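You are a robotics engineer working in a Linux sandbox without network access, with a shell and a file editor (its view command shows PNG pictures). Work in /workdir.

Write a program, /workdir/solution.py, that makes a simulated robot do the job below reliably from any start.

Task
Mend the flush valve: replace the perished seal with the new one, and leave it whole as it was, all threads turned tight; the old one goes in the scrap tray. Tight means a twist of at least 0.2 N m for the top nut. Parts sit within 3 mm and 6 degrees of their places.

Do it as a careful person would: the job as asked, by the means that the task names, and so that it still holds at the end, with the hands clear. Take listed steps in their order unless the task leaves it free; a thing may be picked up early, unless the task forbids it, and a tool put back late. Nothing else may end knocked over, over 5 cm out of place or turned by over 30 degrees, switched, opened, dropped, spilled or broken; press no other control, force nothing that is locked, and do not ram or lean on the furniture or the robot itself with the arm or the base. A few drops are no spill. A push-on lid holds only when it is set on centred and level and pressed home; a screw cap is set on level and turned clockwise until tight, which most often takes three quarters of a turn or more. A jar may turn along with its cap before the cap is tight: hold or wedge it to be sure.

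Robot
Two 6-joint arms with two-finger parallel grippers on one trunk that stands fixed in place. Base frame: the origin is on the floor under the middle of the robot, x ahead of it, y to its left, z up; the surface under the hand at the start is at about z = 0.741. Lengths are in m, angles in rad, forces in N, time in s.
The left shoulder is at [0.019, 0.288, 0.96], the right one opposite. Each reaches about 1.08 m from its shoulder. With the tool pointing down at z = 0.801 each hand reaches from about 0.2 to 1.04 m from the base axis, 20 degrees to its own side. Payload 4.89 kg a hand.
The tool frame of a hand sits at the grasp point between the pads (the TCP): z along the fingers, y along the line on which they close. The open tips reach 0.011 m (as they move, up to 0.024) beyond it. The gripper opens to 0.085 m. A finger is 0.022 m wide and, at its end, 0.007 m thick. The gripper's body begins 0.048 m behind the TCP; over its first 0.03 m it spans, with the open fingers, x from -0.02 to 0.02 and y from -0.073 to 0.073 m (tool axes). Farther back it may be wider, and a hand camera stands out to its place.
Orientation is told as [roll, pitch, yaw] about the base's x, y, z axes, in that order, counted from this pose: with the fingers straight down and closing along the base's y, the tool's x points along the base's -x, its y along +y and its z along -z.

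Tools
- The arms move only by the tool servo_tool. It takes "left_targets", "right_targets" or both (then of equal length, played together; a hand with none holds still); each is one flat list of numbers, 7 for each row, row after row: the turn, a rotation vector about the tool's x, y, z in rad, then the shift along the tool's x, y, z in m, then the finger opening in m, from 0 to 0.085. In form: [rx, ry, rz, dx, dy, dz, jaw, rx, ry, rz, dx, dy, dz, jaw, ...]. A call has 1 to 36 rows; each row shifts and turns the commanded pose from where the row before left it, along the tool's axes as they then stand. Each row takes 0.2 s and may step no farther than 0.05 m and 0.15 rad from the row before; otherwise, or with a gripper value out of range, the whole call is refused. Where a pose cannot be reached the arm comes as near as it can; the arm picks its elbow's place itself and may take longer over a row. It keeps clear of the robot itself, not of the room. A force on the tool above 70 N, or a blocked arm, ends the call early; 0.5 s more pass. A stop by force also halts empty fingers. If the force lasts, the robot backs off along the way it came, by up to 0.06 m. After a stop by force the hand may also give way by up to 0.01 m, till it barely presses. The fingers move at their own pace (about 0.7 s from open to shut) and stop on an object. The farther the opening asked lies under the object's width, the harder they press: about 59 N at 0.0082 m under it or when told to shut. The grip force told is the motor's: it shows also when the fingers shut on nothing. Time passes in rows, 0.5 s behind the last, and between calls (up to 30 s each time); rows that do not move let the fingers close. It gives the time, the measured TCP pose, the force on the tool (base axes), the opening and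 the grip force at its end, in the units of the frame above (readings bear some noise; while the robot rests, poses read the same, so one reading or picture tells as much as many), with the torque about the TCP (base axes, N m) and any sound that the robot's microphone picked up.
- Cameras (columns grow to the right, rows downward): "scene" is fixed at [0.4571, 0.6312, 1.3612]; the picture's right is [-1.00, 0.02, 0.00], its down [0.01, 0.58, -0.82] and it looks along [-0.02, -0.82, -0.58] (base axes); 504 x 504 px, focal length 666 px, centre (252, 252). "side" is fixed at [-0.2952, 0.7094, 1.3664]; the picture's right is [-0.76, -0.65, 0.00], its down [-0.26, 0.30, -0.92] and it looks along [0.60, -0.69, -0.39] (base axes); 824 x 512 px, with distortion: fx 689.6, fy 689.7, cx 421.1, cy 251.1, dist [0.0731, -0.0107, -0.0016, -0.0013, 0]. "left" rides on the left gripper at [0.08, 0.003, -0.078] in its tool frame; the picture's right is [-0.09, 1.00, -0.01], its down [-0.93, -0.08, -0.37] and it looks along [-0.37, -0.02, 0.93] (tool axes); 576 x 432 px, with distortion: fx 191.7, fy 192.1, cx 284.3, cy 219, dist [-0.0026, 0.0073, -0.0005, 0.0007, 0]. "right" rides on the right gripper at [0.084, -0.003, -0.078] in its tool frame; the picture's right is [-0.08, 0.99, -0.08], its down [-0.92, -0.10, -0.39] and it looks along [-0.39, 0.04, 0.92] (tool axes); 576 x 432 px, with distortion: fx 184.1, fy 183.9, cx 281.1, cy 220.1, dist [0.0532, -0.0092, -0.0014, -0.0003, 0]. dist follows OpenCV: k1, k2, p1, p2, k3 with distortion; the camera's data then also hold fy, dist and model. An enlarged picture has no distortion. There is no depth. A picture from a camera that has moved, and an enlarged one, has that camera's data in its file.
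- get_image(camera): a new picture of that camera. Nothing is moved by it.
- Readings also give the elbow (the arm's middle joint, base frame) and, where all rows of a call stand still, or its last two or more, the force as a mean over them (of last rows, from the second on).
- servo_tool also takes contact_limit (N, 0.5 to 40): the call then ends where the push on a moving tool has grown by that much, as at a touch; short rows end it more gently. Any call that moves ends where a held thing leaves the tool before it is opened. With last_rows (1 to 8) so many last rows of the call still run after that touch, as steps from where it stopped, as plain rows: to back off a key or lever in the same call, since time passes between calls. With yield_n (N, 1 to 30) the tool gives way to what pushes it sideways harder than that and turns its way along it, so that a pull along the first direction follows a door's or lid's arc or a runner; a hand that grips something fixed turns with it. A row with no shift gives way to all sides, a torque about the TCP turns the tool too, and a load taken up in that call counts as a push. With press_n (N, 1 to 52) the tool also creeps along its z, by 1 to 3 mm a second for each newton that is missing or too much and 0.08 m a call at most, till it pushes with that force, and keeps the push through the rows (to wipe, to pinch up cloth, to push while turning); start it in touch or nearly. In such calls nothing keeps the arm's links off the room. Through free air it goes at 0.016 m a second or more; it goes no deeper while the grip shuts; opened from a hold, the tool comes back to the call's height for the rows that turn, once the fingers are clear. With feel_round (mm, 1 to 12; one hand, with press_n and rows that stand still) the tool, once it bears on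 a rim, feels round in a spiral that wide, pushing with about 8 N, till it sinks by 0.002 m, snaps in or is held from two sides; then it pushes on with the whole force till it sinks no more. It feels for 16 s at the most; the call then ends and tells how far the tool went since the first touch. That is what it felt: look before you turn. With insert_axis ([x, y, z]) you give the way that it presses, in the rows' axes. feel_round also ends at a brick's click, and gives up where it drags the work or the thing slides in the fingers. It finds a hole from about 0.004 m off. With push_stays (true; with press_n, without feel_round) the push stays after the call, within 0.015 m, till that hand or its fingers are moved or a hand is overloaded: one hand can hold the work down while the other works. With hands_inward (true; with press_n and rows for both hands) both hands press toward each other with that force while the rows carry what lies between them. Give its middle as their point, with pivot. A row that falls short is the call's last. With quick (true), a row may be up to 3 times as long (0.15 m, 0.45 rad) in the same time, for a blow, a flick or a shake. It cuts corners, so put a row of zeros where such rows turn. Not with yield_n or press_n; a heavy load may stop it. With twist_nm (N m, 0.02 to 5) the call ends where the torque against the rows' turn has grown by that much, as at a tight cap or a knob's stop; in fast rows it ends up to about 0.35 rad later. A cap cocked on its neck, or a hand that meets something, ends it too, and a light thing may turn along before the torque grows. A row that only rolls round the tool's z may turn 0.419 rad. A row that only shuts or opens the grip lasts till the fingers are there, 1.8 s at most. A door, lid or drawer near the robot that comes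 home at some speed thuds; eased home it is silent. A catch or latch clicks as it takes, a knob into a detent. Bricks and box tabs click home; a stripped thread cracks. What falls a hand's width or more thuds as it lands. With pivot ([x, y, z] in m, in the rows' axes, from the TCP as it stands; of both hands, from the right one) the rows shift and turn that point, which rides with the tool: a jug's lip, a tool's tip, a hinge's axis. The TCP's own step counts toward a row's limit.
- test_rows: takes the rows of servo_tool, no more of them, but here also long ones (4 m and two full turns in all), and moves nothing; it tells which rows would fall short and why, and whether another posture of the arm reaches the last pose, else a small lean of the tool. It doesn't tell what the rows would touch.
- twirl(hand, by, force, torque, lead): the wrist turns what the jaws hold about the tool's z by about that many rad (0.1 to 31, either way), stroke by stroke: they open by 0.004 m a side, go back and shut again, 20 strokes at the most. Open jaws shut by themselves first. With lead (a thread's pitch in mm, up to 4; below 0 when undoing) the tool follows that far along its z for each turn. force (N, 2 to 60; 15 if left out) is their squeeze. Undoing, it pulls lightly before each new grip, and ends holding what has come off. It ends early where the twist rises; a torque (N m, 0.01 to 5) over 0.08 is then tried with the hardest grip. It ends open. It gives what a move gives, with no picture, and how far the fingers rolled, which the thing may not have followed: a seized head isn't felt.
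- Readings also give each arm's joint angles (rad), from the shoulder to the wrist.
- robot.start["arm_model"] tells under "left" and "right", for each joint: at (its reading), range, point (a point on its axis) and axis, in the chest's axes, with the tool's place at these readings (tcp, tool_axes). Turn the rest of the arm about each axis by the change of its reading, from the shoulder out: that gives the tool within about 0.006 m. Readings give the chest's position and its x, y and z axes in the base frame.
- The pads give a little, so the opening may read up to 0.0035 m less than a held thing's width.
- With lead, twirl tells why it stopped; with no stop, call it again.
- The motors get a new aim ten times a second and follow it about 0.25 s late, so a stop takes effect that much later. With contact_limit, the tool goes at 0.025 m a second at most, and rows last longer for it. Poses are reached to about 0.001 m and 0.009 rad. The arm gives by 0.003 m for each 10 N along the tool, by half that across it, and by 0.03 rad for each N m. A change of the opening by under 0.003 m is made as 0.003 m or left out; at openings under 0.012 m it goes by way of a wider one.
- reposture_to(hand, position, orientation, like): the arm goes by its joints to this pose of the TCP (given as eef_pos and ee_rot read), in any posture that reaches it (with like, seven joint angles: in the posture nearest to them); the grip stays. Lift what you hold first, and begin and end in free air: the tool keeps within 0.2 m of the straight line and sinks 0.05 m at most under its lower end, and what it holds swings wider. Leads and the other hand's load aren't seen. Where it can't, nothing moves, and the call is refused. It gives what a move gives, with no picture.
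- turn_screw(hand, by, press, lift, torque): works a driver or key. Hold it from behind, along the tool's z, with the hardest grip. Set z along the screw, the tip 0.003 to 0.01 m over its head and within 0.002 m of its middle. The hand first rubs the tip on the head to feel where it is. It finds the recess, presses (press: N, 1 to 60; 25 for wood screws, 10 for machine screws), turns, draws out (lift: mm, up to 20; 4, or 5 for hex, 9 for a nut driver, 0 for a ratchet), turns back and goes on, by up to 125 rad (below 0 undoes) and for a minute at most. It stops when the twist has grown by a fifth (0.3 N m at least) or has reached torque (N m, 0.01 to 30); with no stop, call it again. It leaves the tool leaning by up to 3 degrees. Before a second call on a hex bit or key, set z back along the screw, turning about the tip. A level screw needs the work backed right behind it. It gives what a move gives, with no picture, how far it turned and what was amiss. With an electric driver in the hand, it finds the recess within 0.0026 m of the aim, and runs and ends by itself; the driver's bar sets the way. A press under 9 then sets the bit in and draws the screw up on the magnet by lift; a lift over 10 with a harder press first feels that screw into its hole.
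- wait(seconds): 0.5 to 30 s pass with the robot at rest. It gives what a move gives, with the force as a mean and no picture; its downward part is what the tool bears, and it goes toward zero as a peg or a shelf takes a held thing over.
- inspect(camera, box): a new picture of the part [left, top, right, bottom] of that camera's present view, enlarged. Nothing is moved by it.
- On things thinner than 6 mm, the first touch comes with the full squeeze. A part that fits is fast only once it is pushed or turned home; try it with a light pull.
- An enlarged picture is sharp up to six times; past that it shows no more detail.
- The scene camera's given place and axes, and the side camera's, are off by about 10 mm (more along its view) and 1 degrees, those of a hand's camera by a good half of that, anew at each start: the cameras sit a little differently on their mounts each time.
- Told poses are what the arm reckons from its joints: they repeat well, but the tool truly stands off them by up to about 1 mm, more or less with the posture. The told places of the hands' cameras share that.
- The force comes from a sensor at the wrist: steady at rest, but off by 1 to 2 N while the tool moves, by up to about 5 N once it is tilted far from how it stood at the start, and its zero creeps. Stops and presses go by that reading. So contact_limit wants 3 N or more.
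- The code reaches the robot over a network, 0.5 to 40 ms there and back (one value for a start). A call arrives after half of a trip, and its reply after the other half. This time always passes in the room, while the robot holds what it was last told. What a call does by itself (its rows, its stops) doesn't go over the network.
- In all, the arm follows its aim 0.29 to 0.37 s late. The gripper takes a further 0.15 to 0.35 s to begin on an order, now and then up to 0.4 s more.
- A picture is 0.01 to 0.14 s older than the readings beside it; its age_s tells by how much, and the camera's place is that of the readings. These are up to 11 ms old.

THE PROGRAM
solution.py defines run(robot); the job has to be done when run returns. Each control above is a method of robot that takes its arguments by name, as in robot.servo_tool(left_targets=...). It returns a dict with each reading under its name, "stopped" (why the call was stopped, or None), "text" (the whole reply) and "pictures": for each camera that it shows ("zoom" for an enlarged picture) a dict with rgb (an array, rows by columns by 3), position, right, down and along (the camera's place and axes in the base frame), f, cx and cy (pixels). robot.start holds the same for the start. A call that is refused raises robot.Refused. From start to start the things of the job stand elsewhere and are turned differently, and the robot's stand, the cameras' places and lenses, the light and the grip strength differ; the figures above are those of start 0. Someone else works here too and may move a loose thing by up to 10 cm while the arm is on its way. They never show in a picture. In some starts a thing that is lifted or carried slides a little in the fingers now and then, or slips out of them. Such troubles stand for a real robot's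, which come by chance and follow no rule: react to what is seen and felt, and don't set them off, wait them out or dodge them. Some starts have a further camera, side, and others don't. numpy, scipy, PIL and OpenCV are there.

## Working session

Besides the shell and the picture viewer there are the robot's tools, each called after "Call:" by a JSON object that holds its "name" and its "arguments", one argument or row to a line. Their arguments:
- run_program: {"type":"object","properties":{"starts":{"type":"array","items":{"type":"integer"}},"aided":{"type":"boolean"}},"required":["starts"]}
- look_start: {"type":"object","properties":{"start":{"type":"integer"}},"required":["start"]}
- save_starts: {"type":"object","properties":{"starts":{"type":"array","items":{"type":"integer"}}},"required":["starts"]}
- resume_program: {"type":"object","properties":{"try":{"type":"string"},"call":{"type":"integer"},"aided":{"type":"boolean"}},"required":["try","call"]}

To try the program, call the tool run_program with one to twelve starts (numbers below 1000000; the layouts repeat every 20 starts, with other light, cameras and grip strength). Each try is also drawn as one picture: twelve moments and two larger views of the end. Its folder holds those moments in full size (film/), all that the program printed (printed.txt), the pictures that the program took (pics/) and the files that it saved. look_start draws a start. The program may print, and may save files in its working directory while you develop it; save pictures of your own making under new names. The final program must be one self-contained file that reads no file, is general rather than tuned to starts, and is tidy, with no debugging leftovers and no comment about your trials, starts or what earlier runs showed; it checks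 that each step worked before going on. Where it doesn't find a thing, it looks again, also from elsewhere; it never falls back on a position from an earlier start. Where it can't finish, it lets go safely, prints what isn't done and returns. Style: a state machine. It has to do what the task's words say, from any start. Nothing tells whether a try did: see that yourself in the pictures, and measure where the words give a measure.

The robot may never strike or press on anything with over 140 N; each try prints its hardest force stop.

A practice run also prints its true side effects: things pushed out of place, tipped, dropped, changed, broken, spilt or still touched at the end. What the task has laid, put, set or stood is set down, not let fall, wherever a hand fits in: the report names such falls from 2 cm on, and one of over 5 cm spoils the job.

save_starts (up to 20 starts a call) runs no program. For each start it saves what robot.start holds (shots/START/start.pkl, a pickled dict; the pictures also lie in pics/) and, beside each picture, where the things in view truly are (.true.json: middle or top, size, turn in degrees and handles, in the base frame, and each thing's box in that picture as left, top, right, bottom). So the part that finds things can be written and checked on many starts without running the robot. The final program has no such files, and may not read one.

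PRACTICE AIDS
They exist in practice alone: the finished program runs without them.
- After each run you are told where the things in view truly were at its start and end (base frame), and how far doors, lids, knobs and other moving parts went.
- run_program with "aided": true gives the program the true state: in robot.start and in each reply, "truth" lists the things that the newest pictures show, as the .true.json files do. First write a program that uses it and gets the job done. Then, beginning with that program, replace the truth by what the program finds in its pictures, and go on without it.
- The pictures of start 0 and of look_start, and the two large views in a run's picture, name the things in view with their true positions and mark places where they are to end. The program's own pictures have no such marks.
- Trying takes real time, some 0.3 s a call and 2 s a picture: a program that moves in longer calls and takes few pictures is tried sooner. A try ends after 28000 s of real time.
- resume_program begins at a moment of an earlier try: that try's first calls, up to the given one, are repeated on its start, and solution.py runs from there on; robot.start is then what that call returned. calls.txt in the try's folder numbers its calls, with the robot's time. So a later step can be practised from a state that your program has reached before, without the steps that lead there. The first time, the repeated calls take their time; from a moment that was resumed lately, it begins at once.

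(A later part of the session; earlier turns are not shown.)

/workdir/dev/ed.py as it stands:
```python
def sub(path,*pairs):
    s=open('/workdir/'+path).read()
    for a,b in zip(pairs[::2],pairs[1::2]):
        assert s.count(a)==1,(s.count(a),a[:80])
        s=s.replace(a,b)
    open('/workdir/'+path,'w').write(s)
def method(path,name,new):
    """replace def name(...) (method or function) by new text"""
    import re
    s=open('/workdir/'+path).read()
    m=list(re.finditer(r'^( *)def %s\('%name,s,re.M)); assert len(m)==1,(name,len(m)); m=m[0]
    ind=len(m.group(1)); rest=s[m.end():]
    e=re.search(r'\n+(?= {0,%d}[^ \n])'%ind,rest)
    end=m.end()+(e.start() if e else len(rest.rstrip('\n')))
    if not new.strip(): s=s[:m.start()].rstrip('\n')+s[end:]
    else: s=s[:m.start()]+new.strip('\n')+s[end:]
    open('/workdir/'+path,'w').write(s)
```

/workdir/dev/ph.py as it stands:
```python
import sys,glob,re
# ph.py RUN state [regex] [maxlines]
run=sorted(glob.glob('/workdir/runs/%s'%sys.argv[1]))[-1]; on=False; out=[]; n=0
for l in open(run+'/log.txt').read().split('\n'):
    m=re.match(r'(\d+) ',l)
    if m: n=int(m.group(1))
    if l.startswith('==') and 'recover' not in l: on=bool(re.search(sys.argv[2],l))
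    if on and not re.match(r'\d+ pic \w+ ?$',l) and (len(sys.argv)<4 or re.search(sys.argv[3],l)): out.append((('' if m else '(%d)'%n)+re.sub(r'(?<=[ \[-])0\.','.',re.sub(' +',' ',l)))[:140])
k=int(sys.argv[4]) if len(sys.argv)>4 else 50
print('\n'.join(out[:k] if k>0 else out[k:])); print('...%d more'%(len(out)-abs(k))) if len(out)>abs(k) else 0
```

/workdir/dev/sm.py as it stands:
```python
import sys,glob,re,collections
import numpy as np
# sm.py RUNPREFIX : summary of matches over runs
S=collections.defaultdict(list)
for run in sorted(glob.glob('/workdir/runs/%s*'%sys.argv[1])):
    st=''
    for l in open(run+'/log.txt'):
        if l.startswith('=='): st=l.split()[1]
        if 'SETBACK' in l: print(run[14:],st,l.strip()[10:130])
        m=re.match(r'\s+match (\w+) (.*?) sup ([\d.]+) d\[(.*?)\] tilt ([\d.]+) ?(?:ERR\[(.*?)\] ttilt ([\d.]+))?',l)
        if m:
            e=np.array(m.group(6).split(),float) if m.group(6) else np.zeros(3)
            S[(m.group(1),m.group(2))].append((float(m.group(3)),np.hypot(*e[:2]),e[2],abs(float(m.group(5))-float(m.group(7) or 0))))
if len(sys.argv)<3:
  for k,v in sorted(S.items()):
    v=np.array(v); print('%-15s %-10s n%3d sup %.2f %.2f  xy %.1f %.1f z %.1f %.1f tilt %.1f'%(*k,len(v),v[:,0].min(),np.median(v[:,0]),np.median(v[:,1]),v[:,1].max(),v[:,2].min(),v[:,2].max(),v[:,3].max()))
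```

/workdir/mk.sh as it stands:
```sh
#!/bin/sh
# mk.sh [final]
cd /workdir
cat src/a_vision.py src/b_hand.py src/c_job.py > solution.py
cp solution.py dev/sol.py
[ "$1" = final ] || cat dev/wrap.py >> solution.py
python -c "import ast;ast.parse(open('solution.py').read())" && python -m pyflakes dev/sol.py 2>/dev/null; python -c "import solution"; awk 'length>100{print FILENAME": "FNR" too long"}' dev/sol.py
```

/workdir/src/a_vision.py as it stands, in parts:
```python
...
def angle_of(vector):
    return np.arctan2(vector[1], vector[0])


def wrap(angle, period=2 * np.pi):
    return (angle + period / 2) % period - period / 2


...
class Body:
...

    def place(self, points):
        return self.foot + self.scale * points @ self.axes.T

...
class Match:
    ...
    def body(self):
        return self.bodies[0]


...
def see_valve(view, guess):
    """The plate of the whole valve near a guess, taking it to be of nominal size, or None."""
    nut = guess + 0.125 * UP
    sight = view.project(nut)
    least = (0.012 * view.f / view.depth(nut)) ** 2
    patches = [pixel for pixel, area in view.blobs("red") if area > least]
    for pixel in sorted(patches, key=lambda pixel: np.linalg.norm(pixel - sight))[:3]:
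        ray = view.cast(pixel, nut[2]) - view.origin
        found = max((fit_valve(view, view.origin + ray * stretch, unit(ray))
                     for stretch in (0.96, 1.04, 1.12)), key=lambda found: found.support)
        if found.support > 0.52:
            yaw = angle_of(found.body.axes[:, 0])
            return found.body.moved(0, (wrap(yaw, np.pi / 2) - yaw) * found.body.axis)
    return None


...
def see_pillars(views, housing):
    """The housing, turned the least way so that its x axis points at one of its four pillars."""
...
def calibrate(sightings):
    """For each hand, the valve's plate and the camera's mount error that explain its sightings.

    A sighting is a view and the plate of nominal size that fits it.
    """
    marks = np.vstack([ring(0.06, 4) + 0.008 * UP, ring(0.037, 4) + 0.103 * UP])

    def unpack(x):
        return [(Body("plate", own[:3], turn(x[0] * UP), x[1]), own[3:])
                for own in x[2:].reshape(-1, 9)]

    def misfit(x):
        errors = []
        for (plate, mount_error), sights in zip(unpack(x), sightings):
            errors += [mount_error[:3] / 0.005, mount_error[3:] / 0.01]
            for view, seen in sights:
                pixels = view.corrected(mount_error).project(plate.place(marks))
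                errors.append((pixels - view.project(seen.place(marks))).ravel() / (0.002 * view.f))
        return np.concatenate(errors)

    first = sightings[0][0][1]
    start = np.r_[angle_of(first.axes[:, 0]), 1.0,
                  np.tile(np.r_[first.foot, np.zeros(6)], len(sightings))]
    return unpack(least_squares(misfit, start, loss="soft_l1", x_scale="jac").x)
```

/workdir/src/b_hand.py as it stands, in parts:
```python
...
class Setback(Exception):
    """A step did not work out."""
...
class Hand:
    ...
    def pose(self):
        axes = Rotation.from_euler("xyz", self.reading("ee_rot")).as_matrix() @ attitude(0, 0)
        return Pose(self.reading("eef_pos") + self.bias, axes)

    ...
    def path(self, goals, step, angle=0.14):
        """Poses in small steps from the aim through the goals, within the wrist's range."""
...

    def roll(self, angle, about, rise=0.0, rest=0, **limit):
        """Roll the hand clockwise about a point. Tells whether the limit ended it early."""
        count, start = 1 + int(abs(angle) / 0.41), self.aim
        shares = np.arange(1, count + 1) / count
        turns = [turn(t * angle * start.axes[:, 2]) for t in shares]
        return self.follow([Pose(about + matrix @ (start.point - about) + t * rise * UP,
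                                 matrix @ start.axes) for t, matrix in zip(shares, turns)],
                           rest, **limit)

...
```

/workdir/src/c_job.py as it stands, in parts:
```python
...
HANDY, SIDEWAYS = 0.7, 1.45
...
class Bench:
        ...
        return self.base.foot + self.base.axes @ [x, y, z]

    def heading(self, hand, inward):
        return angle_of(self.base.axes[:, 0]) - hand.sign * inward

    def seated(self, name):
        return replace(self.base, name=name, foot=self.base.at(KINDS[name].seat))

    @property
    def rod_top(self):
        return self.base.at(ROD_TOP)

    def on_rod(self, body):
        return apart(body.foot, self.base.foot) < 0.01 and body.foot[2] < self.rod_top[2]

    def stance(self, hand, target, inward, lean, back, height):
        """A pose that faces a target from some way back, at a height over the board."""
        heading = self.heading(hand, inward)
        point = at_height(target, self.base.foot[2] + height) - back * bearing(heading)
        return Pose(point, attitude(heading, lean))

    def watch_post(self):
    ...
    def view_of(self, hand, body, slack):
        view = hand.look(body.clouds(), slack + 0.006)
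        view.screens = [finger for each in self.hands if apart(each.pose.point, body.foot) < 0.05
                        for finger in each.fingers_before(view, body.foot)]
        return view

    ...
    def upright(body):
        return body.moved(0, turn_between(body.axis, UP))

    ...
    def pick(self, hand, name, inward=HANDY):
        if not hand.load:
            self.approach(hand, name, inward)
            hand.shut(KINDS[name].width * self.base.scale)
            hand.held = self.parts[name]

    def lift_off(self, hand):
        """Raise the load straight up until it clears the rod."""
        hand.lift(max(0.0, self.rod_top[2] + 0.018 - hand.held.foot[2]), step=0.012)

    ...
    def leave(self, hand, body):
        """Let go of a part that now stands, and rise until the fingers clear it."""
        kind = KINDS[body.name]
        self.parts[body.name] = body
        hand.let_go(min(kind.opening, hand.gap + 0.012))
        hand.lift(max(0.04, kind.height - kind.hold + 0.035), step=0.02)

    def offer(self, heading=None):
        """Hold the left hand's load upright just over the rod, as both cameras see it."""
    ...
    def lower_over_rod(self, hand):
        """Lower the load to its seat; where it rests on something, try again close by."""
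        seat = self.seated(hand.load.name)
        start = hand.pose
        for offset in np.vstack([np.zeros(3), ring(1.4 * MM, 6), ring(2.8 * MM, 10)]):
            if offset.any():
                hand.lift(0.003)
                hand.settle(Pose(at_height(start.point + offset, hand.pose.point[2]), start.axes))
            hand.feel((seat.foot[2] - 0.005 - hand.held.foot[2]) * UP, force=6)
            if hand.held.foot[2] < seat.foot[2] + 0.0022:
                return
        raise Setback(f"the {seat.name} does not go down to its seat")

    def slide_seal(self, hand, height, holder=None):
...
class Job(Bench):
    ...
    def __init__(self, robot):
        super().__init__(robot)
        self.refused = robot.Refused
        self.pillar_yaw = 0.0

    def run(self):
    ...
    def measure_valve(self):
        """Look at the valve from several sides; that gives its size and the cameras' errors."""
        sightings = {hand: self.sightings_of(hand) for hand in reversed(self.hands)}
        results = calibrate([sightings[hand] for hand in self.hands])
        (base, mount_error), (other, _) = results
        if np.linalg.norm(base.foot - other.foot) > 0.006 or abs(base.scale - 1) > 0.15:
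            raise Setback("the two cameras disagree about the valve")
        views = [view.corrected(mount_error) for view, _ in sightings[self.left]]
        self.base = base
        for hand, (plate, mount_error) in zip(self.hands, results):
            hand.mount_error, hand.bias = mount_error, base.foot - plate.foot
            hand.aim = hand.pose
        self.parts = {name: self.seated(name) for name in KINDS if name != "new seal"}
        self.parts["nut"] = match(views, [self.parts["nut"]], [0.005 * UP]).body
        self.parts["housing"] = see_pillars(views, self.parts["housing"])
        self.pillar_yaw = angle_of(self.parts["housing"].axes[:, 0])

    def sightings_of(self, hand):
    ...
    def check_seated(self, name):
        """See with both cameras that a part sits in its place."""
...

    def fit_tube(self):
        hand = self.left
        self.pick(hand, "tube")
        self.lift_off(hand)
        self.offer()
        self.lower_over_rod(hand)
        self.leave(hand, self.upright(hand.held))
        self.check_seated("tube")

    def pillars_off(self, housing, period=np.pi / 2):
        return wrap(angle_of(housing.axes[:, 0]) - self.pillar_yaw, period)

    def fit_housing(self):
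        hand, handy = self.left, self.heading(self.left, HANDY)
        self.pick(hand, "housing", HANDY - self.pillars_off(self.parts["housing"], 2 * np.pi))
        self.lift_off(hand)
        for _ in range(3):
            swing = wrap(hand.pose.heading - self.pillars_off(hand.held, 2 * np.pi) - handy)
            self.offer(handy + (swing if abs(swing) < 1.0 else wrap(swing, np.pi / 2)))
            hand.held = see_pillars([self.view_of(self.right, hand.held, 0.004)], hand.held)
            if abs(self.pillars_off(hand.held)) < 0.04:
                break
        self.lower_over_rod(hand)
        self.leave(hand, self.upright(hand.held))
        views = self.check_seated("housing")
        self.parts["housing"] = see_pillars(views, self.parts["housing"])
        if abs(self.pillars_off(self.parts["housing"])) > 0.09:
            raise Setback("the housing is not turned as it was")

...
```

View /workdir/pics/a.png

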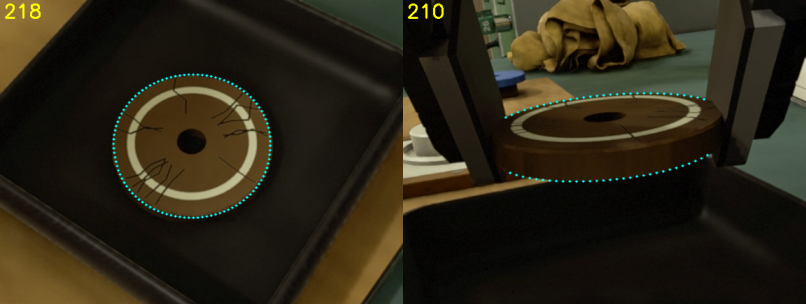

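```bash
cd /workdir && mkdir -p old && cp -r src old/src_014 && python - <<'E'
import sys; sys.path.insert(0,'dev')
from ed import *
A,B,C='src/a_vision.py','src/b_hand.py','src/c_job.py'
sub(B,'def roll(self, angle, about, rise=0.0, rest=0, **limit):','def roll(self, angle, about, rise=0.0, rest=0, **limit):',
'count, start = 1 + int(abs(angle) / 0.41), self.aim','count, start = 1 + int(abs(angle) / (0.2 if limit else 0.41)), self.aim')
sub(C,'''        self.pillar_yaw = 0.0
''','''        self.first_yaws = {}        # how each part was turned in the whole valve
''',
'''        self.pillar_yaw = angle_of(self.parts["housing"].axes[:, 0])
''','''        self.first_yaws = {name: part.yaw for name, part in self.parts.items()}
''','angle_of(self.base.axes[:, 0]) - hand.sign','self.base.yaw - hand.sign')
sub(A,'''    def place(self, points):
        return self.foot''','''    @property
    def yaw(self):
        return angle_of(self.axes[:, 0])

    def place(self, points):
        return self.foot''','yaw = angle_of(found.body.axes[:, 0])','yaw = found.body.yaw','angle_of(first.axes[:, 0])','first.yaw')
method(C,'pillars_off','')
method(C,'fit_tube','''
    def turned(self, part):
        return wrap(part.yaw - self.first_yaws[part.name])

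    def bring_back(self, name):
        """Offer a part to the rod turned as it was, or else by whole quarter turns more."""
        hand, handy = self.left, self.heading(self.left, HANDY)
        self.pick(hand, name, HANDY - self.turned(self.parts[name]))
        self.lift_off(hand)
        swing = wrap(hand.pose.heading - self.turned(hand.held) - handy)
        self.offer(handy + (swing if abs(swing) < 1.0 else wrap(swing, np.pi / 2)))

    def fit_tube(self):
        self.bring_back("tube")
        self.lower_over_rod(self.left)
        self.check_seated("tube")
''')
method(C,'fit_housing','''
    def fit_housing(self):
        hand = self.left
        for _ in range(3):
            self.bring_back("housing")
            hand.held = see_pillars([self.view_of(self.right, hand.held, 0.004)], hand.held)
            if abs(wrap(self.turned(hand.held), np.pi / 2)) < 0.04:
                break
        self.lower_over_rod(hand)
        views = self.check_seated("housing")
        self.parts["housing"] = see_pillars(views, self.parts["housing"])
        if abs(wrap(self.turned(self.parts["housing"]), np.pi / 2)) > 0.09:
            raise Setback("the housing is not turned as it was")
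''')
sub(C,'''seat.foot[2] + 0.0022:
                return
''','''seat.foot[2] + 0.0022:
                self.leave(hand, self.upright(hand.held))
                return
''','"""Lower the load to its seat; where it rests on something, try again close by."""','"""Lower the load to its seat and let go; where it catches, try again close by."""')
E
./mk.sh; grep -h pillars runs/014*/log.txt | tr -s ' \n' ' '
```

```text
 pillars -44.3 -89.0 pillars -44.9 -89.0 pillars -42.4 -88.0 pillars -43.6 -89.0 pillars -43.5 -89.0 pillars -43.5 -89.0 pillars -53.1 -98.0 pillars -53.0 -98.0 pillars -53.0 -98.0 pillars -41.0 -86.0 pillars -41.4 -87.0 pillars -41.4 -87.0 pillars -42.2 -87.0 pillars -40.6 -86.0 pillars -39.7 -86.0 pillars -47.0 -92.0 pillars -45.7 -93.0 pillars -46.7 -93.0 
```

Call:
{"name": "run_program", "arguments": {
  "starts": [3,4,5,6,7,9,10,11,13,14,15,16],
  "aided": true
}}

```text
start 3: the program ran to its end; ended at 537 s after 380 calls; force stops 0; side effects: none; picture: runs/015_start3/film.png
truly, at the start (base frame, m): new seal middle [0.567, 0.261, 0.772], turned -93.0 degrees; lift tube middle [0.511, 0.058, 0.818], turned -93.0 degrees; valve float middle [0.511, 0.058, 0.804], turned -93.0 degrees; valve housing middle [0.511, 0.058, 0.819], turned -93.0 degrees; top nut middle [0.511, 0.058, 0.884], turned 138.0 degrees; perished seal middle [0.511, 0.058, 0.782], turned -93.0 degrees; scrap top [0.524, -0.154, 0.761], turned 88.0 degrees; scrap tray middle [0.524, -0.154, 0.769], turned 88.0 degrees; valve leaflet middle [0.749, 0.045, 0.876], turned -90.0 degrees; flush valve base middle [0.511, 0.058, 0.82], turned -93.0 degrees; valve board middle [0.471, 0.06, 0.756], turned -93.0 degrees; yellow t-shirt middle [0.712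, 0.483, 0.772], its own corners (two of the hem, then the upper outer ends) [[0.65, 0.504, 0.745], [0.675, 0.415, 0.745], [0.704, 0.386, 0.745], [0.672, 0.567, 0.745]], the middle of its top edge [0.811, 0.457, 0.746], 20% lying open
truly, at the end (base frame, m): new seal middle [0.511, 0.058, 0.782], turned -83.0 degrees; lift tube middle [0.511, 0.057, 0.818], turned -93.0 degrees; valve float middle [0.511, 0.057, 0.804], turned -91.0 degrees; valve housing middle [0.511, 0.058, 0.819], turned -93.0 degrees; top nut middle [0.511, 0.058, 0.883], turned 141.0 degrees; perished seal middle [0.523, -0.155, 0.764], turned -125.0 degrees; scrap top [0.524, -0.154, 0.761], turned 88.0 degrees; scrap tray middle [0.524, -0.154, 0.769], turned 88.0 degrees; yellow t-shirt middle [0.712, 0.483, 0.772], its own corners (two of the hem, then the upper outer ends) [[0.65, 0.504, 0.745], [0.675, 0.415, 0.745], [0.704, 0.386, 0.745], [0.672, 0.567, 0.745]], the middle of its top edge [0.811, 0.457, 0.746], 20% lying open; flush valve base middle [0.511, 0.058, 0.82], turned -94.0 degrees; valve board middle [0.471, 0.06, 0.756], turned -93.0 degrees; fire extinguisher middle [0.663, -0.503, 0.912], turned 177.0 degrees
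The valve is mended and the old seal is in the scrap tray.

start 4: the program ran to its end; ended at 524 s after 352 calls; force stops 0; side effects: none; picture: runs/015_start4/film.png
truly, at the start (base frame, m): new seal middle [0.509, 0.206, 0.758], turned -109.0 degrees; lift tube middle [0.494, -0.009, 0.805], turned -81.0 degrees; valve float middle [0.494, -0.009, 0.79], turned -81.0 degrees; valve housing middle [0.494, -0.009, 0.806], turned -81.0 degrees; top nut middle [0.494, -0.009, 0.872], turned 143.0 degrees; perished seal middle [0.494, -0.009, 0.768], turned -81.0 degrees; scrap top [0.54, -0.206, 0.747], turned -145.0 degrees; scrap tray middle [0.54, -0.206, 0.756], turned -145.0 degrees; flush valve base middle [0.494, -0.009, 0.807], turned -81.0 degrees; valve board middle [0.455, -0.016, 0.743], turned -81.0 degrees; yellow t-shirt middle [0.6, 0.449, 0.758], its own corners (two of the hem, then the upper outer ends) [[0.535, 0.456, 0.732], [0.578, 0.375, 0.732], [0.612, 0.353, 0.731], [0.544, 0.523, 0.731]], the middle of its top edge [0.702, 0.445, 0.732], 20% lying open; valve leaflet middle [0.777, 0.033, 0.863], turned -96.0 degrees
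truly, at the end (base frame, m): new seal middle [0.494, -0.009, 0.768], turned -109.0 degrees; lift tube middle [0.495, -0.01, 0.805], turned -80.0 degrees; valve float middle [0.495, -0.009, 0.79], turned -79.0 degrees; valve housing middle [0.494, -0.01, 0.806], turned -82.0 degrees; top nut middle [0.494, -0.009, 0.87], turned 29.0 degrees; perished seal middle [0.542, -0.204, 0.75], turned -113.0 degrees; scrap top [0.54, -0.206, 0.747], turned -145.0 degrees; scrap tray middle [0.54, -0.206, 0.756], turned -145.0 degrees; yellow t-shirt middle [0.6, 0.449, 0.758], its own corners (two of the hem, then the upper outer ends) [[0.535, 0.456, 0.732], [0.578, 0.375, 0.732], [0.612, 0.353, 0.731], [0.544, 0.523, 0.731]], the middle of its top edge [0.702, 0.445, 0.732], 20% lying open; flush valve base middle [0.494, -0.009, 0.807], turned -82.0 degrees; valve board middle [0.455, -0.016, 0.743], turned -81.0 degrees; fire extinguisher middle [0.763, -0.527, 0.897], turned -171.0 degrees
The valve is mended and the old seal is in the scrap tray.

start 5: the program ran to its end; ended at 527 s after 359 calls; force stops 0; side effects: none; picture: runs/015_start5/film.png
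truly, at the start (base frame, m): new seal middle [0.537, 0.101, 0.758], turned -72.0 degrees; lift tube middle [0.466, -0.089, 0.802], turned -97.0 degrees; valve float middle [0.466, -0.089, 0.788], turned -97.0 degrees; valve housing middle [0.466, -0.089, 0.803], turned -97.0 degrees; top nut middle [0.466, -0.089, 0.862], turned -97.0 degrees; perished seal middle [0.466, -0.089, 0.767], turned -97.0 degrees; scrap top [0.454, -0.3, 0.748], turned 163.0 degrees; valve leaflet middle [0.728, -0.032, 0.865], turned -99.0 degrees; scrap tray middle [0.454, -0.3, 0.757], turned 163.0 degrees; fire extinguisher middle [0.577, -0.665, 0.897], turned 173.0 degrees; flush valve base middle [0.466, -0.089, 0.804], turned -97.0 degrees; yellow t-shirt middle [0.702, 0.319, 0.76], its own corners (two of the hem, then the upper outer ends) [[0.642, 0.345, 0.734], [0.659, 0.254, 0.734], [0.686, 0.224, 0.733], [0.669, 0.406, 0.733]], the middle of its top edge [0.798, 0.286, 0.734], 20% lying open; valve board middle [0.43, -0.084, 0.744], turned -97.0 degrees
truly, at the end (base frame, m): new seal middle [0.467, -0.089, 0.767], turned -75.0 degrees; lift tube middle [0.466, -0.09, 0.802], turned -99.0 degrees; valve float middle [0.466, -0.09, 0.788], turned -99.0 degrees; valve housing middle [0.466, -0.089, 0.803], turned -100.0 degrees; top nut middle [0.467, -0.089, 0.862], turned 79.0 degrees; perished seal middle [0.454, -0.301, 0.751], turned -97.0 degrees; scrap top [0.454, -0.301, 0.748], turned 163.0 degrees; scrap tray middle [0.454, -0.301, 0.757], turned 163.0 degrees; flush valve base middle [0.467, -0.089, 0.804], turned -98.0 degrees; yellow t-shirt middle [0.702, 0.319, 0.76], its own corners (two of the hem, then the upper outer ends) [[0.642, 0.345, 0.734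], [0.659, 0.254, 0.734], [0.686, 0.224, 0.733], [0.669, 0.406, 0.733]], the middle of its top edge [0.798, 0.286, 0.734], 20% lying open; valve board middle [0.43, -0.084, 0.744], turned -97.0 degrees; fire extinguisher middle [0.577, -0.665, 0.897], turned 173.0 degrees
The valve is mended and the old seal is in the scrap tray.

start 6: the program ran to its end; ended at 577 s after 382 calls; force stops 0; side effects: none; picture: runs/015_start6/film.png
truly, at the start (base frame, m): new seal middle [0.656, 0.143, 0.773], turned -99.0 degrees; lift tube middle [0.567, -0.042, 0.817], turned -104.0 degrees; valve float middle [0.567, -0.042, 0.803], turned -104.0 degrees; valve housing middle [0.567, -0.042, 0.818], turned -104.0 degrees; top nut middle [0.567, -0.042, 0.88], turned 67.0 degrees; perished seal middle [0.567, -0.042, 0.782], turned -104.0 degrees; scrap top [0.544, -0.238, 0.763], turned 14.0 degrees; fire extinguisher middle [0.607, -0.623, 0.914], turned 166.0 degrees; yellow t-shirt middle [0.851, 0.334, 0.774], its own corners (two of the hem, then the upper outer ends) [[0.794, 0.367, 0.748], [0.8, 0.275, 0.748], [0.823, 0.242, 0.748], [0.828, 0.425, 0.748]], the middle of its top edge [0.942, 0.289, 0.748], 20% lying open; scrap tray middle [0.544, -0.238, 0.771], turned 14.0 degrees; valve leaflet middle [0.82, -0.028, 0.879], turned -105.0 degrees; flush valve base middle [0.567, -0.042, 0.819], turned -104.0 degrees; valve board middle [0.531, -0.033, 0.758], turned -104.0 degrees
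truly, at the end (base frame, m): new seal middle [0.567, -0.042, 0.782], turned -100.0 degrees; lift tube middle [0.568, -0.042, 0.817], turned -105.0 degrees; valve float middle [0.567, -0.043, 0.803], turned -105.0 degrees; valve housing middle [0.568, -0.042, 0.818], turned -104.0 degrees; top nut middle [0.568, -0.042, 0.879], turned -93.0 degrees; perished seal middle [0.542, -0.24, 0.766], turned -139.0 degrees; scrap top [0.544, -0.238, 0.763], turned 14.0 degrees; scrap tray middle [0.544, -0.238, 0.771], turned 14.0 degrees; yellow t-shirt middle [0.851, 0.334, 0.774], its own corners (two of the hem, then the upper outer ends) [[0.794, 0.367, 0.748], [0.8, 0.275, 0.748], [0.823, 0.242, 0.748], [0.828, 0.425, 0.748]], the middle of its top edge [0.942, 0.289, 0.748], 20% lying open; flush valve base middle [0.568, -0.042, 0.819], turned -105.0 degrees; valve board middle [0.531, -0.033, 0.758], turned -104.0 degrees; fire extinguisher middle [0.607, -0.623, 0.914], turned 166.0 degrees
The valve is mended and the old seal is in the scrap tray.

start 7: the program ran to its end; ended at 578 s after 366 calls; force stops 0; side effects: none; picture: runs/015_start7/film.png
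truly, at the start (base frame, m): new seal middle [0.699, 0.208, 0.761], turned 83.0 degrees; lift tube middle [0.632, 0.003, 0.807], turned -97.0 degrees; valve float middle [0.632, 0.003, 0.792], turned -97.0 degrees; valve housing middle [0.632, 0.003, 0.808], turned -97.0 degrees; top nut middle [0.632, 0.003, 0.872], turned -97.0 degrees; perished seal middle [0.632, 0.003, 0.77], turned -97.0 degrees; scrap top [0.641, -0.213, 0.75], turned -64.0 degrees; scrap tray middle [0.641, -0.213, 0.759], turned -64.0 degrees; flush valve base middle [0.632, 0.003, 0.809], turned -97.0 degrees; valve board middle [0.592, 0.008, 0.745], turned -97.0 degrees
truly, at the end (base frame, m): new seal middle [0.632, 0.003, 0.77], turned 81.0 degrees; lift tube middle [0.632, 0.003, 0.807], turned -98.0 degrees; valve float middle [0.632, 0.002, 0.792], turned -98.0 degrees; valve housing middle [0.632, 0.003, 0.808], turned -98.0 degrees; top nut middle [0.632, 0.003, 0.872], turned -12.0 degrees; perished seal middle [0.642, -0.217, 0.753], turned -133.0 degrees; scrap top [0.642, -0.215, 0.75], turned -64.0 degrees; scrap tray middle [0.642, -0.215, 0.759], turned -64.0 degrees; yellow t-shirt middle [0.863, 0.413, 0.761], its own corners (two of the hem, then the upper outer ends) [[0.802, 0.438, 0.734], [0.82, 0.348, 0.734], [0.847, 0.318, 0.734], [0.829, 0.5, 0.734]], the middle of its top edge [0.959, 0.38, 0.734], 20% lying open; flush valve base middle [0.632, 0.003, 0.809], turned -98.0 degrees; valve board middle [0.592, 0.008, 0.745], turned -97.0 degrees; fire extinguisher middle [0.744, -0.566, 0.901], turned 173.0 degrees
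The valve is mended and the old seal is in the scrap tray.

start 9: the program ran to its end; ended at 600 s after 387 calls; force stops 0; side effects: none; picture: runs/015_start9/film.png
truly, at the start (base frame, m): new seal middle [0.6, 0.073, 0.771], turned 82.0 degrees; lift tube middle [0.522, -0.121, 0.818], turned -99.0 degrees; valve float middle [0.522, -0.121, 0.803], turned -99.0 degrees; valve housing middle [0.522, -0.121, 0.819], turned -99.0 degrees; top nut middle [0.522, -0.121, 0.882], turned -99.0 degrees; perished seal middle [0.522, -0.121, 0.781], turned -99.0 degrees; scrap top [0.509, -0.349, 0.76], turned 1.0 degrees; fire extinguisher middle [0.607, -0.699, 0.909], turned 171.0 degrees; valve leaflet middle [0.758, -0.263, 0.876], turned -105.0 degrees; flush valve base middle [0.522, -0.121, 0.82], turned -99.0 degrees; valve board middle [0.483, -0.114, 0.756], turned -99.0 degrees; scrap tray middle [0.509, -0.349, 0.769], turned 1.0 degrees
truly, at the end (base frame, m): new seal middle [0.522, -0.121, 0.781], turned 91.0 degrees; lift tube middle [0.521, -0.122, 0.818], turned -100.0 degrees; valve float middle [0.522, -0.121, 0.803], turned -101.0 degrees; valve housing middle [0.522, -0.121, 0.819], turned -98.0 degrees; top nut middle [0.522, -0.121, 0.882], turned 18.0 degrees; perished seal middle [0.508, -0.351, 0.763], turned -131.0 degrees; scrap top [0.509, -0.349, 0.76], turned 1.0 degrees; scrap tray middle [0.509, -0.349, 0.769], turned 1.0 degrees; yellow t-shirt middle [0.771, 0.277, 0.771], its own corners (two of the hem, then the upper outer ends) [[0.712, 0.306, 0.745], [0.726, 0.215, 0.745], [0.751, 0.183, 0.744], [0.741, 0.366, 0.744]], the middle of its top edge [0.866, 0.24, 0.745], 20% lying open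; flush valve base middle [0.522, -0.121, 0.82], turned -101.0 degrees; valve board middle [0.483, -0.115, 0.756], turned -99.0 degrees; fire extinguisher middle [0.607, -0.699, 0.909], turned 171.0 degrees; valve leaflet middle [0.758, -0.263, 0.876], turned -105.0 degrees
The valve is mended and the old seal is in the scrap tray.

start 10: the program ran to its end; ended at 406 s after 299 calls; force stops 0; side effects: none; picture: runs/015_start10/film.png
truly, at the start (base frame, m): new seal middle [0.687, 0.181, 0.761], turned -55.0 degrees; lift tube middle [0.749, -0.007, 0.805], turned -60.0 degrees; valve float middle [0.749, -0.007, 0.791], turned -60.0 degrees; valve housing middle [0.749, -0.007, 0.806], turned -60.0 degrees; top nut middle [0.749, -0.007, 0.868], turned 71.0 degrees; perished seal middle [0.749, -0.007, 0.77], turned -60.0 degrees; scrap top [0.863, -0.171, 0.751], turned 124.0 degrees; scrap tray middle [0.863, -0.171, 0.76], turned 124.0 degrees; valve board middle [0.717, -0.026, 0.746], turned -60.0 degrees; flush valve base middle [0.749, -0.007, 0.807], turned -60.0 degrees
truly, at the end (base frame, m): new seal middle [0.687, 0.181, 0.761], turned -55.0 degrees; lift tube middle [0.564, 0.059, 0.779], turned -58.0 degrees; valve float middle [0.564, 0.059, 0.765], turned -58.0 degrees; valve housing middle [0.605, -0.013, 0.799], turned -59.0 degrees; top nut middle [0.623, -0.089, 0.755], turned -78.0 degrees; perished seal middle [0.864, -0.169, 0.754], turned -79.0 degrees; scrap top [0.864, -0.171, 0.751], turned 124.0 degrees; scrap tray middle [0.864, -0.171, 0.76], turned 124.0 degrees; yellow t-shirt middle [0.687, 0.46, 0.763], its own corners (two of the hem, then the upper outer ends) [[0.624, 0.444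, 0.736], [0.693, 0.383, 0.736], [0.732, 0.375, 0.736], [0.608, 0.509, 0.736]], the middle of its top edge [0.784, 0.493, 0.736], 20% lying open; flush valve base middle [0.749, -0.007, 0.807], turned -60.0 degrees; valve board middle [0.717, -0.026, 0.746], turned -60.0 degrees; fire extinguisher middle [1.187, -0.395, 0.9], turned -150.0 degrees
Setback while trying to pull off the old seal: the old seal does not slide along the rod
Setback while trying to fit the new seal: the new seal is not between the fingers
Setback while trying to fit the new seal: the new seal is not between the fingers
Setback while trying to fit the new seal: the new seal is not between the fingers
Setback while trying to fit the new seal: the new seal is not between the fingers
Setback while trying to fit the new seal: the new seal is not between the fingers
Not done: fit the new seal; put back the tube and the float; put back the housing; start the nut on its thread; tighten the nut; inspect the work

start 11: the program ran to its end; ended at 559 s after 379 calls; force stops 0; side effects: none; picture: runs/015_start11/film.png
truly, at the start (base frame, m): new seal middle [0.549, 0.123, 0.771], turned -90.0 degrees; lift tube middle [0.481, -0.076, 0.818], turned -96.0 degrees; valve float middle [0.481, -0.076, 0.803], turned -96.0 degrees; valve housing middle [0.481, -0.076, 0.818], turned -96.0 degrees; top nut middle [0.481, -0.076, 0.883], turned 172.0 degrees; perished seal middle [0.481, -0.076, 0.781], turned -96.0 degrees; scrap top [0.479, -0.291, 0.761], turned 103.0 degrees; scrap tray middle [0.479, -0.291, 0.769], turned 103.0 degrees; yellow t-shirt middle [0.709, 0.335, 0.772], its own corners (two of the hem, then the upper outer ends) [[0.648, 0.36, 0.746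], [0.667, 0.27, 0.746], [0.694, 0.24, 0.745], [0.674, 0.422, 0.745]], the middle of its top edge [0.806, 0.303, 0.746], 20% lying open; flush valve base middle [0.481, -0.076, 0.82], turned -96.0 degrees; valve board middle [0.442, -0.072, 0.756], turned -96.0 degrees
truly, at the end (base frame, m): new seal middle [0.482, -0.077, 0.781], turned -89.0 degrees; lift tube middle [0.482, -0.076, 0.818], turned -92.0 degrees; valve float middle [0.483, -0.076, 0.803], turned -93.0 degrees; valve housing middle [0.482, -0.077, 0.818], turned -97.0 degrees; top nut middle [0.482, -0.076, 0.881], turned 67.0 degrees; perished seal middle [0.481, -0.29, 0.764], turned -108.0 degrees; scrap top [0.479, -0.291, 0.761], turned 103.0 degrees; scrap tray middle [0.479, -0.291, 0.769], turned 103.0 degrees; yellow t-shirt middle [0.709, 0.335, 0.772], its own corners (two of the hem, then the upper outer ends) [[0.648, 0.36, 0.746], [0.667, 0.27, 0.746], [0.694, 0.24, 0.745], [0.674, 0.422, 0.745]], the middle of its top edge [0.806, 0.303, 0.746], 20% lying open; flush valve base middle [0.482, -0.076, 0.82], turned -97.0 degrees; fire extinguisher middle [0.599, -0.646, 0.912], turned 174.0 degrees; valve board middle [0.442, -0.072, 0.756], turned -96.0 degrees
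The valve is mended and the old seal is in the scrap tray.

start 13: the program ran to its end; ended at 516 s after 358 calls; force stops 0; side effects: none; picture: runs/015_start13/film.png
truly, at the start (base frame, m): new seal middle [0.696, 0.2, 0.76], turned 85.0 degrees; lift tube middle [0.708, -0.006, 0.806], turned -75.0 degrees; valve float middle [0.708, -0.006, 0.791], turned -75.0 degrees; valve housing middle [0.708, -0.006, 0.807], turned -75.0 degrees; top nut middle [0.708, -0.006, 0.87], turned 59.0 degrees; perished seal middle [0.708, -0.006, 0.77], turned -75.0 degrees; scrap top [0.767, -0.198, 0.75], turned -144.0 degrees; scrap tray middle [0.767, -0.198, 0.759], turned -144.0 degrees; valve board middle [0.671, -0.015, 0.745], turned -75.0 degrees; flush valve base middle [0.708, -0.006, 0.808], turned -75.0 degrees; yellow t-shirt middle [0.774, 0.46, 0.761], its own corners (two of the hem, then the upper outer ends) [[0.708, 0.462, 0.735], [0.758, 0.385, 0.735], [0.794, 0.366, 0.734], [0.71, 0.529, 0.734]], the middle of its top edge [0.875, 0.465, 0.735], 20% lying open; valve leaflet middle [0.942, 0.144, 0.866], turned -73.0 degrees
truly, at the end (base frame, m): new seal middle [0.708, -0.006, 0.77], turned 83.0 degrees; lift tube middle [0.708, -0.006, 0.806], turned -75.0 degrees; valve float middle [0.708, -0.006, 0.791], turned -75.0 degrees; valve housing middle [0.708, -0.006, 0.806], turned -76.0 degrees; top nut middle [0.708, -0.006, 0.868], turned 9.0 degrees; perished seal middle [0.766, -0.197, 0.753], turned -94.0 degrees; scrap top [0.767, -0.199, 0.75], turned -144.0 degrees; scrap tray middle [0.767, -0.199, 0.759], turned -144.0 degrees; yellow t-shirt middle [0.774, 0.46, 0.761], its own corners (two of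 the hem, then the upper outer ends) [[0.708, 0.462, 0.735], [0.758, 0.385, 0.735], [0.794, 0.366, 0.734], [0.71, 0.529, 0.734]], the middle of its top edge [0.875, 0.465, 0.735], 20% lying open; flush valve base middle [0.708, -0.006, 0.808], turned -76.0 degrees; valve board middle [0.671, -0.015, 0.745], turned -75.0 degrees; fire extinguisher middle [1.024, -0.499, 0.898], turned -165.0 degrees
The valve is mended and the old seal is in the scrap tray.

start 14: the program ran to its end; ended at 518 s after 374 calls; force stops 0; side effects: none; picture: runs/015_start14/film.png
truly, at the start (base frame, m): new seal middle [0.633, 0.173, 0.771], turned 72.0 degrees; lift tube middle [0.558, -0.006, 0.814], turned -101.0 degrees; valve float middle [0.558, -0.006, 0.8], turned -101.0 degrees; valve housing middle [0.558, -0.006, 0.815], turned -101.0 degrees; top nut middle [0.558, -0.006, 0.875], turned 156.0 degrees; perished seal middle [0.558, -0.006, 0.78], turned -101.0 degrees; scrap top [0.546, -0.196, 0.761], turned -141.0 degrees; scrap tray middle [0.546, -0.196, 0.769], turned -141.0 degrees; yellow t-shirt middle [0.823, 0.383, 0.773], its own corners (two of the hem, then the upper outer ends) [[0.765, 0.413, 0.747], [0.776, 0.322, 0.747], [0.8, 0.29, 0.746], [0.796, 0.473, 0.746]], the middle of its top edge [0.917, 0.343, 0.747], 20% lying open
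truly, at the end (base frame, m): new seal middle [0.559, -0.007, 0.78], turned 72.0 degrees; lift tube middle [0.558, -0.007, 0.814], turned -101.0 degrees; valve float middle [0.558, -0.007, 0.8], turned -100.0 degrees; valve housing middle [0.559, -0.007, 0.815], turned -104.0 degrees; top nut middle [0.559, -0.006, 0.874], turned 76.0 degrees; perished seal middle [0.541, -0.202, 0.764], turned -121.0 degrees; scrap top [0.546, -0.196, 0.761], turned -141.0 degrees; scrap tray middle [0.546, -0.196, 0.769], turned -141.0 degrees; yellow t-shirt middle [0.823, 0.383, 0.773], its own corners (two of the hem, then the upper outer ends) [[0.765, 0.413, 0.747], [0.776, 0.322, 0.747], [0.8, 0.29, 0.746], [0.796, 0.473, 0.746]], the middle of its top edge [0.917, 0.343, 0.747], 20% lying open; flush valve base middle [0.559, -0.006, 0.816], turned -102.0 degrees; valve board middle [0.522, 0.001, 0.756], turned -101.0 degrees; fire extinguisher middle [0.629, -0.584, 0.913], turned 169.0 degrees
The valve is mended and the old seal is in the scrap tray.

start 15: the program ran to its end; ended at 356 s after 258 calls; force stops 0; side effects: none; picture: runs/015_start15/film.png
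truly, at the start (base frame, m): new seal middle [0.543, 0.194, 0.772], turned 101.0 degrees; lift tube middle [0.488, -0.012, 0.818], turned -92.0 degrees; valve float middle [0.488, -0.012, 0.803], turned -92.0 degrees; valve housing middle [0.488, -0.012, 0.819], turned -92.0 degrees; top nut middle [0.488, -0.012, 0.884], turned 105.0 degrees; perished seal middle [0.488, -0.012, 0.782], turned -92.0 degrees; scrap top [0.525, -0.233, 0.761], turned -14.0 degrees; scrap tray middle [0.525, -0.233, 0.769], turned -14.0 degrees; flush valve base middle [0.488, -0.012, 0.82], turned -92.0 degrees; valve leaflet middle [0.766, 0.006, 0.877], turned -100.0 degrees; valve board middle [0.449, -0.01, 0.757], turned -92.0 degrees; fire extinguisher middle [0.645, -0.574, 0.91], turned 178.0 degrees
truly, at the end (base frame, m): new seal middle [0.543, 0.194, 0.772], turned 101.0 degrees; lift tube middle [0.371, 0.14, 0.791], turned -91.0 degrees; valve float middle [0.37, 0.141, 0.776], turned -91.0 degrees; valve housing middle [0.349, -0.005, 0.811], turned -91.0 degrees; top nut middle [0.363, -0.133, 0.766], turned -4.0 degrees; perished seal middle [0.525, -0.233, 0.764], turned -131.0 degrees; scrap top [0.526, -0.233, 0.761], turned -14.0 degrees; scrap tray middle [0.526, -0.233, 0.769], turned -14.0 degrees; yellow t-shirt middle [0.687, 0.415, 0.772], its own corners (two of the hem, then the upper outer ends) [[0.624, 0.435, 0.746], [0.649, 0.347, 0.746], [0.679, 0.318, 0.745], [0.646, 0.498, 0.745]], the middle of its top edge [0.785, 0.39, 0.746], 20% lying open; flush valve base middle [0.488, -0.012, 0.82], turned -91.0 degrees; valve board middle [0.449, -0.01, 0.757], turned -92.0 degrees; fire extinguisher middle [0.645, -0.574, 0.91], turned 178.0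 degrees
Setback while trying to fit the new seal: the new seal is not between the fingers
Setback while trying to fit the new seal: the new seal is not between the fingers
Setback while trying to fit the new seal: the new seal is not between the fingers
Setback while trying to fit the new seal: the new seal is not between the fingers
Setback while trying to fit the new seal: the new seal is not between the fingers
Not done: fit the new seal; put back the tube and the float; put back the housing; start the nut on its thread; tighten the nut; inspect the work

start 16: the program ran to its end; ended at 393 s after 285 calls; force stops 0; side effects: none; picture: runs/015_start16/film.png
truly, at the start (base frame, m): new seal middle [0.545, 0.18, 0.765], turned -111.0 degrees; lift tube middle [0.491, -0.012, 0.808], turned -94.0 degrees; valve float middle [0.491, -0.012, 0.794], turned -94.0 degrees; valve housing middle [0.491, -0.012, 0.809], turned -94.0 degrees; top nut middle [0.491, -0.012, 0.869], turned -94.0 degrees; perished seal middle [0.491, -0.012, 0.774], turned -94.0 degrees; scrap top [0.504, -0.204, 0.754], turned 68.0 degrees; valve leaflet middle [0.738, -0.111, 0.871], turned -100.0 degrees; scrap tray middle [0.504, -0.204, 0.763], turned 68.0 degrees; flush valve base middle [0.491, -0.012, 0.81], turned -94.0 degrees; fire extinguisher middle [0.631, -0.575, 0.908], turned 176.0 degrees; yellow t-shirt middle [0.706, 0.407, 0.766], its own corners (two of the hem, then the upper outer ends) [[0.644, 0.43, 0.74], [0.666, 0.341, 0.74], [0.694, 0.312, 0.74], [0.668, 0.493, 0.74]], the middle of its top edge [0.803, 0.379, 0.74], 20% lying open; valve board middle [0.454, -0.009, 0.75], turned -94.0 degrees
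truly, at the end (base frame, m): new seal middle [0.545, 0.18, 0.765], turned -111.0 degrees; lift tube middle [0.376, 0.146, 0.782], turned -93.0 degrees; valve float middle [0.376, 0.146, 0.768], turned -93.0 degrees; valve housing middle [0.36, -0.001, 0.802], turned -94.0 degrees; top nut middle [0.369, -0.123, 0.759], turned -33.0 degrees; perished seal middle [0.502, -0.207, 0.757], turned -127.0 degrees; scrap top [0.504, -0.204, 0.754], turned 68.0 degrees; scrap tray middle [0.504, -0.204, 0.763], turned 68.0 degrees; yellow t-shirt middle [0.706, 0.407, 0.766], its own corners (two of the hem, then the upper outer ends) [[0.644, 0.43, 0.74], [0.666, 0.341, 0.74], [0.694, 0.312, 0.74], [0.668, 0.493, 0.74]], the middle of its top edge [0.803, 0.379, 0.74], 20% lying open; flush valve base middle [0.491, -0.012, 0.81], turned -94.0 degrees; valve board middle [0.454, -0.009, 0.75], turned -94.0 degrees; fire extinguisher middle [0.631, -0.575, 0.908], turned 176.0 degrees
Setback while trying to fit the new seal: the new seal is not between the fingers
Setback while trying to fit the new seal: the new seal is not between the fingers
Setback while trying to fit the new seal: the new seal is not between the fingers
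Setback while trying to fit the new seal: the new seal is not between the fingers
Setback while trying to fit the new seal: the new seal is not between the fingers
Not done: fit the new seal; put back the tube and the float; put back the housing; start the nut on its thread; tighten the nut; inspect the work
```

```bash
cd /workdir && python dev/sm.py 015 | grep -v 'not between' ; for s in 10 15 16; do python dev/ph.py 015_start$s fit_seal 'match' 3; done
```

```text
015_start10 pull_seal  Setback('the old seal does not slide along the rod')
centred         bare tube  n 84 sup 0.10 0.29  xy 0.8 3.8 z -1.4 1.8 tilt 1.6
check_base      plate      n 12 sup 0.92 0.96  xy 1.2 2.4 z -2.1 2.3 tilt 0.5
check_seated    housing    n  9 sup 0.73 0.86  xy 0.8 1.3 z -1.2 1.5 tilt 0.8
check_seated    new seal   n  9 sup 0.87 0.94  xy 0.6 2.0 z -0.9 1.7 tilt 0.8
check_seated    nut        n  9 sup 0.81 0.91  xy 1.0 1.7 z -1.0 1.4 tilt 1.6
check_seated    tube       n  9 sup 0.81 0.91  xy 0.7 1.3 z -0.8 1.7 tilt 1.0
measure_valve   nut        n 12 sup 0.74 0.88  xy 0.6 1.4 z -0.7 2.0 tilt 0.0
nut_lifts_off   housing    n 12 sup 0.61 0.80  xy 1.1 2.8 z -1.3 2.8 tilt 0.0
recognise       housing    n111 sup 0.18 0.88  xy 0.9 62.0 z -2.0 13.2 tilt 0.0
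recognise       new seal   n 60 sup 0.39 0.93  xy 0.6 1.7 z -2.0 3.2 tilt 0.0
recognise       nut        n 88 sup 0.00 0.97  xy 1.1 57.6 z -2.1 2.0 tilt 0.0
recognise       old seal   n 76 sup 0.78 0.95  xy 1.4 6.8 z -10.7 1.9 tilt 0.0
recognise       tube       n108 sup 0.73 0.89  xy 0.7 1.9 z -1.4 3.1 tilt 0.0
review_load     housing    n 28 sup 0.69 0.84  xy 0.8 1.7 z -1.1 1.0 tilt 0.9
review_load     new seal   n  9 sup 0.94 1.00  xy 0.7 1.6 z -1.3 1.4 tilt 0.7
review_load     nut        n 22 sup 0.82 1.00  xy 1.0 2.1 z -1.1 1.6 tilt 1.1
review_load     old seal   n 12 sup 1.00 1.00  xy 1.2 3.8 z -1.2 1.8 tilt 0.8
review_load     tube       n 21 sup 0.81 0.95  xy 0.8 1.5 z -1.1 1.3 tilt 1.6
see_rod_top     plate      n 41 sup 0.78 0.93  xy 0.8 1.7 z -1.2 1.5 tilt 0.0
see_rod_top     rod end    n 41 sup 0.59 0.89  xy 0.8 1.9 z -1.2 1.5 tilt 0.0
(237) match recognise new seal sup .96 d[-.2 .3 -.2] tilt .0 ERR[-.9 .9 .8] ttilt 0
(241) match recognise new seal sup .45 d[.5 .1 -.6] tilt .0 ERR[-.3 1.1 .1] ttilt 0
(249) match recognise new seal sup .96 d[.1 .0 -.4] tilt .0 ERR[-.7 1.0 .4] ttilt 0
...7 more
(199) match recognise new seal sup .94 d[.5 .4 .8] tilt .0 ERR[.3 -.1 -.6] ttilt 0
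(203) match recognise new seal sup .40 d[.4 -.3 .2] tilt .0 ERR[.7 -.4 -.3] ttilt 0
(211) match recognise new seal sup .94 d[-.1 -.1 -.1] tilt .0 ERR[.1 -.2 -.7] ttilt 0
...7 more
(222) match recognise new seal sup .91 d[-.1 -.1 .4] tilt .0 ERR[-.3 -.0 .5] ttilt 0
(226) match recognise new seal sup .39 d[.4 -.1 .1] tilt .0 ERR[.1 -.2 .6] ttilt 0
(234) match recognise new seal sup .92 d[.3 .0 -.2] tilt .0 ERR[-.0 -.0 .3] ttilt 0
...7 more
```

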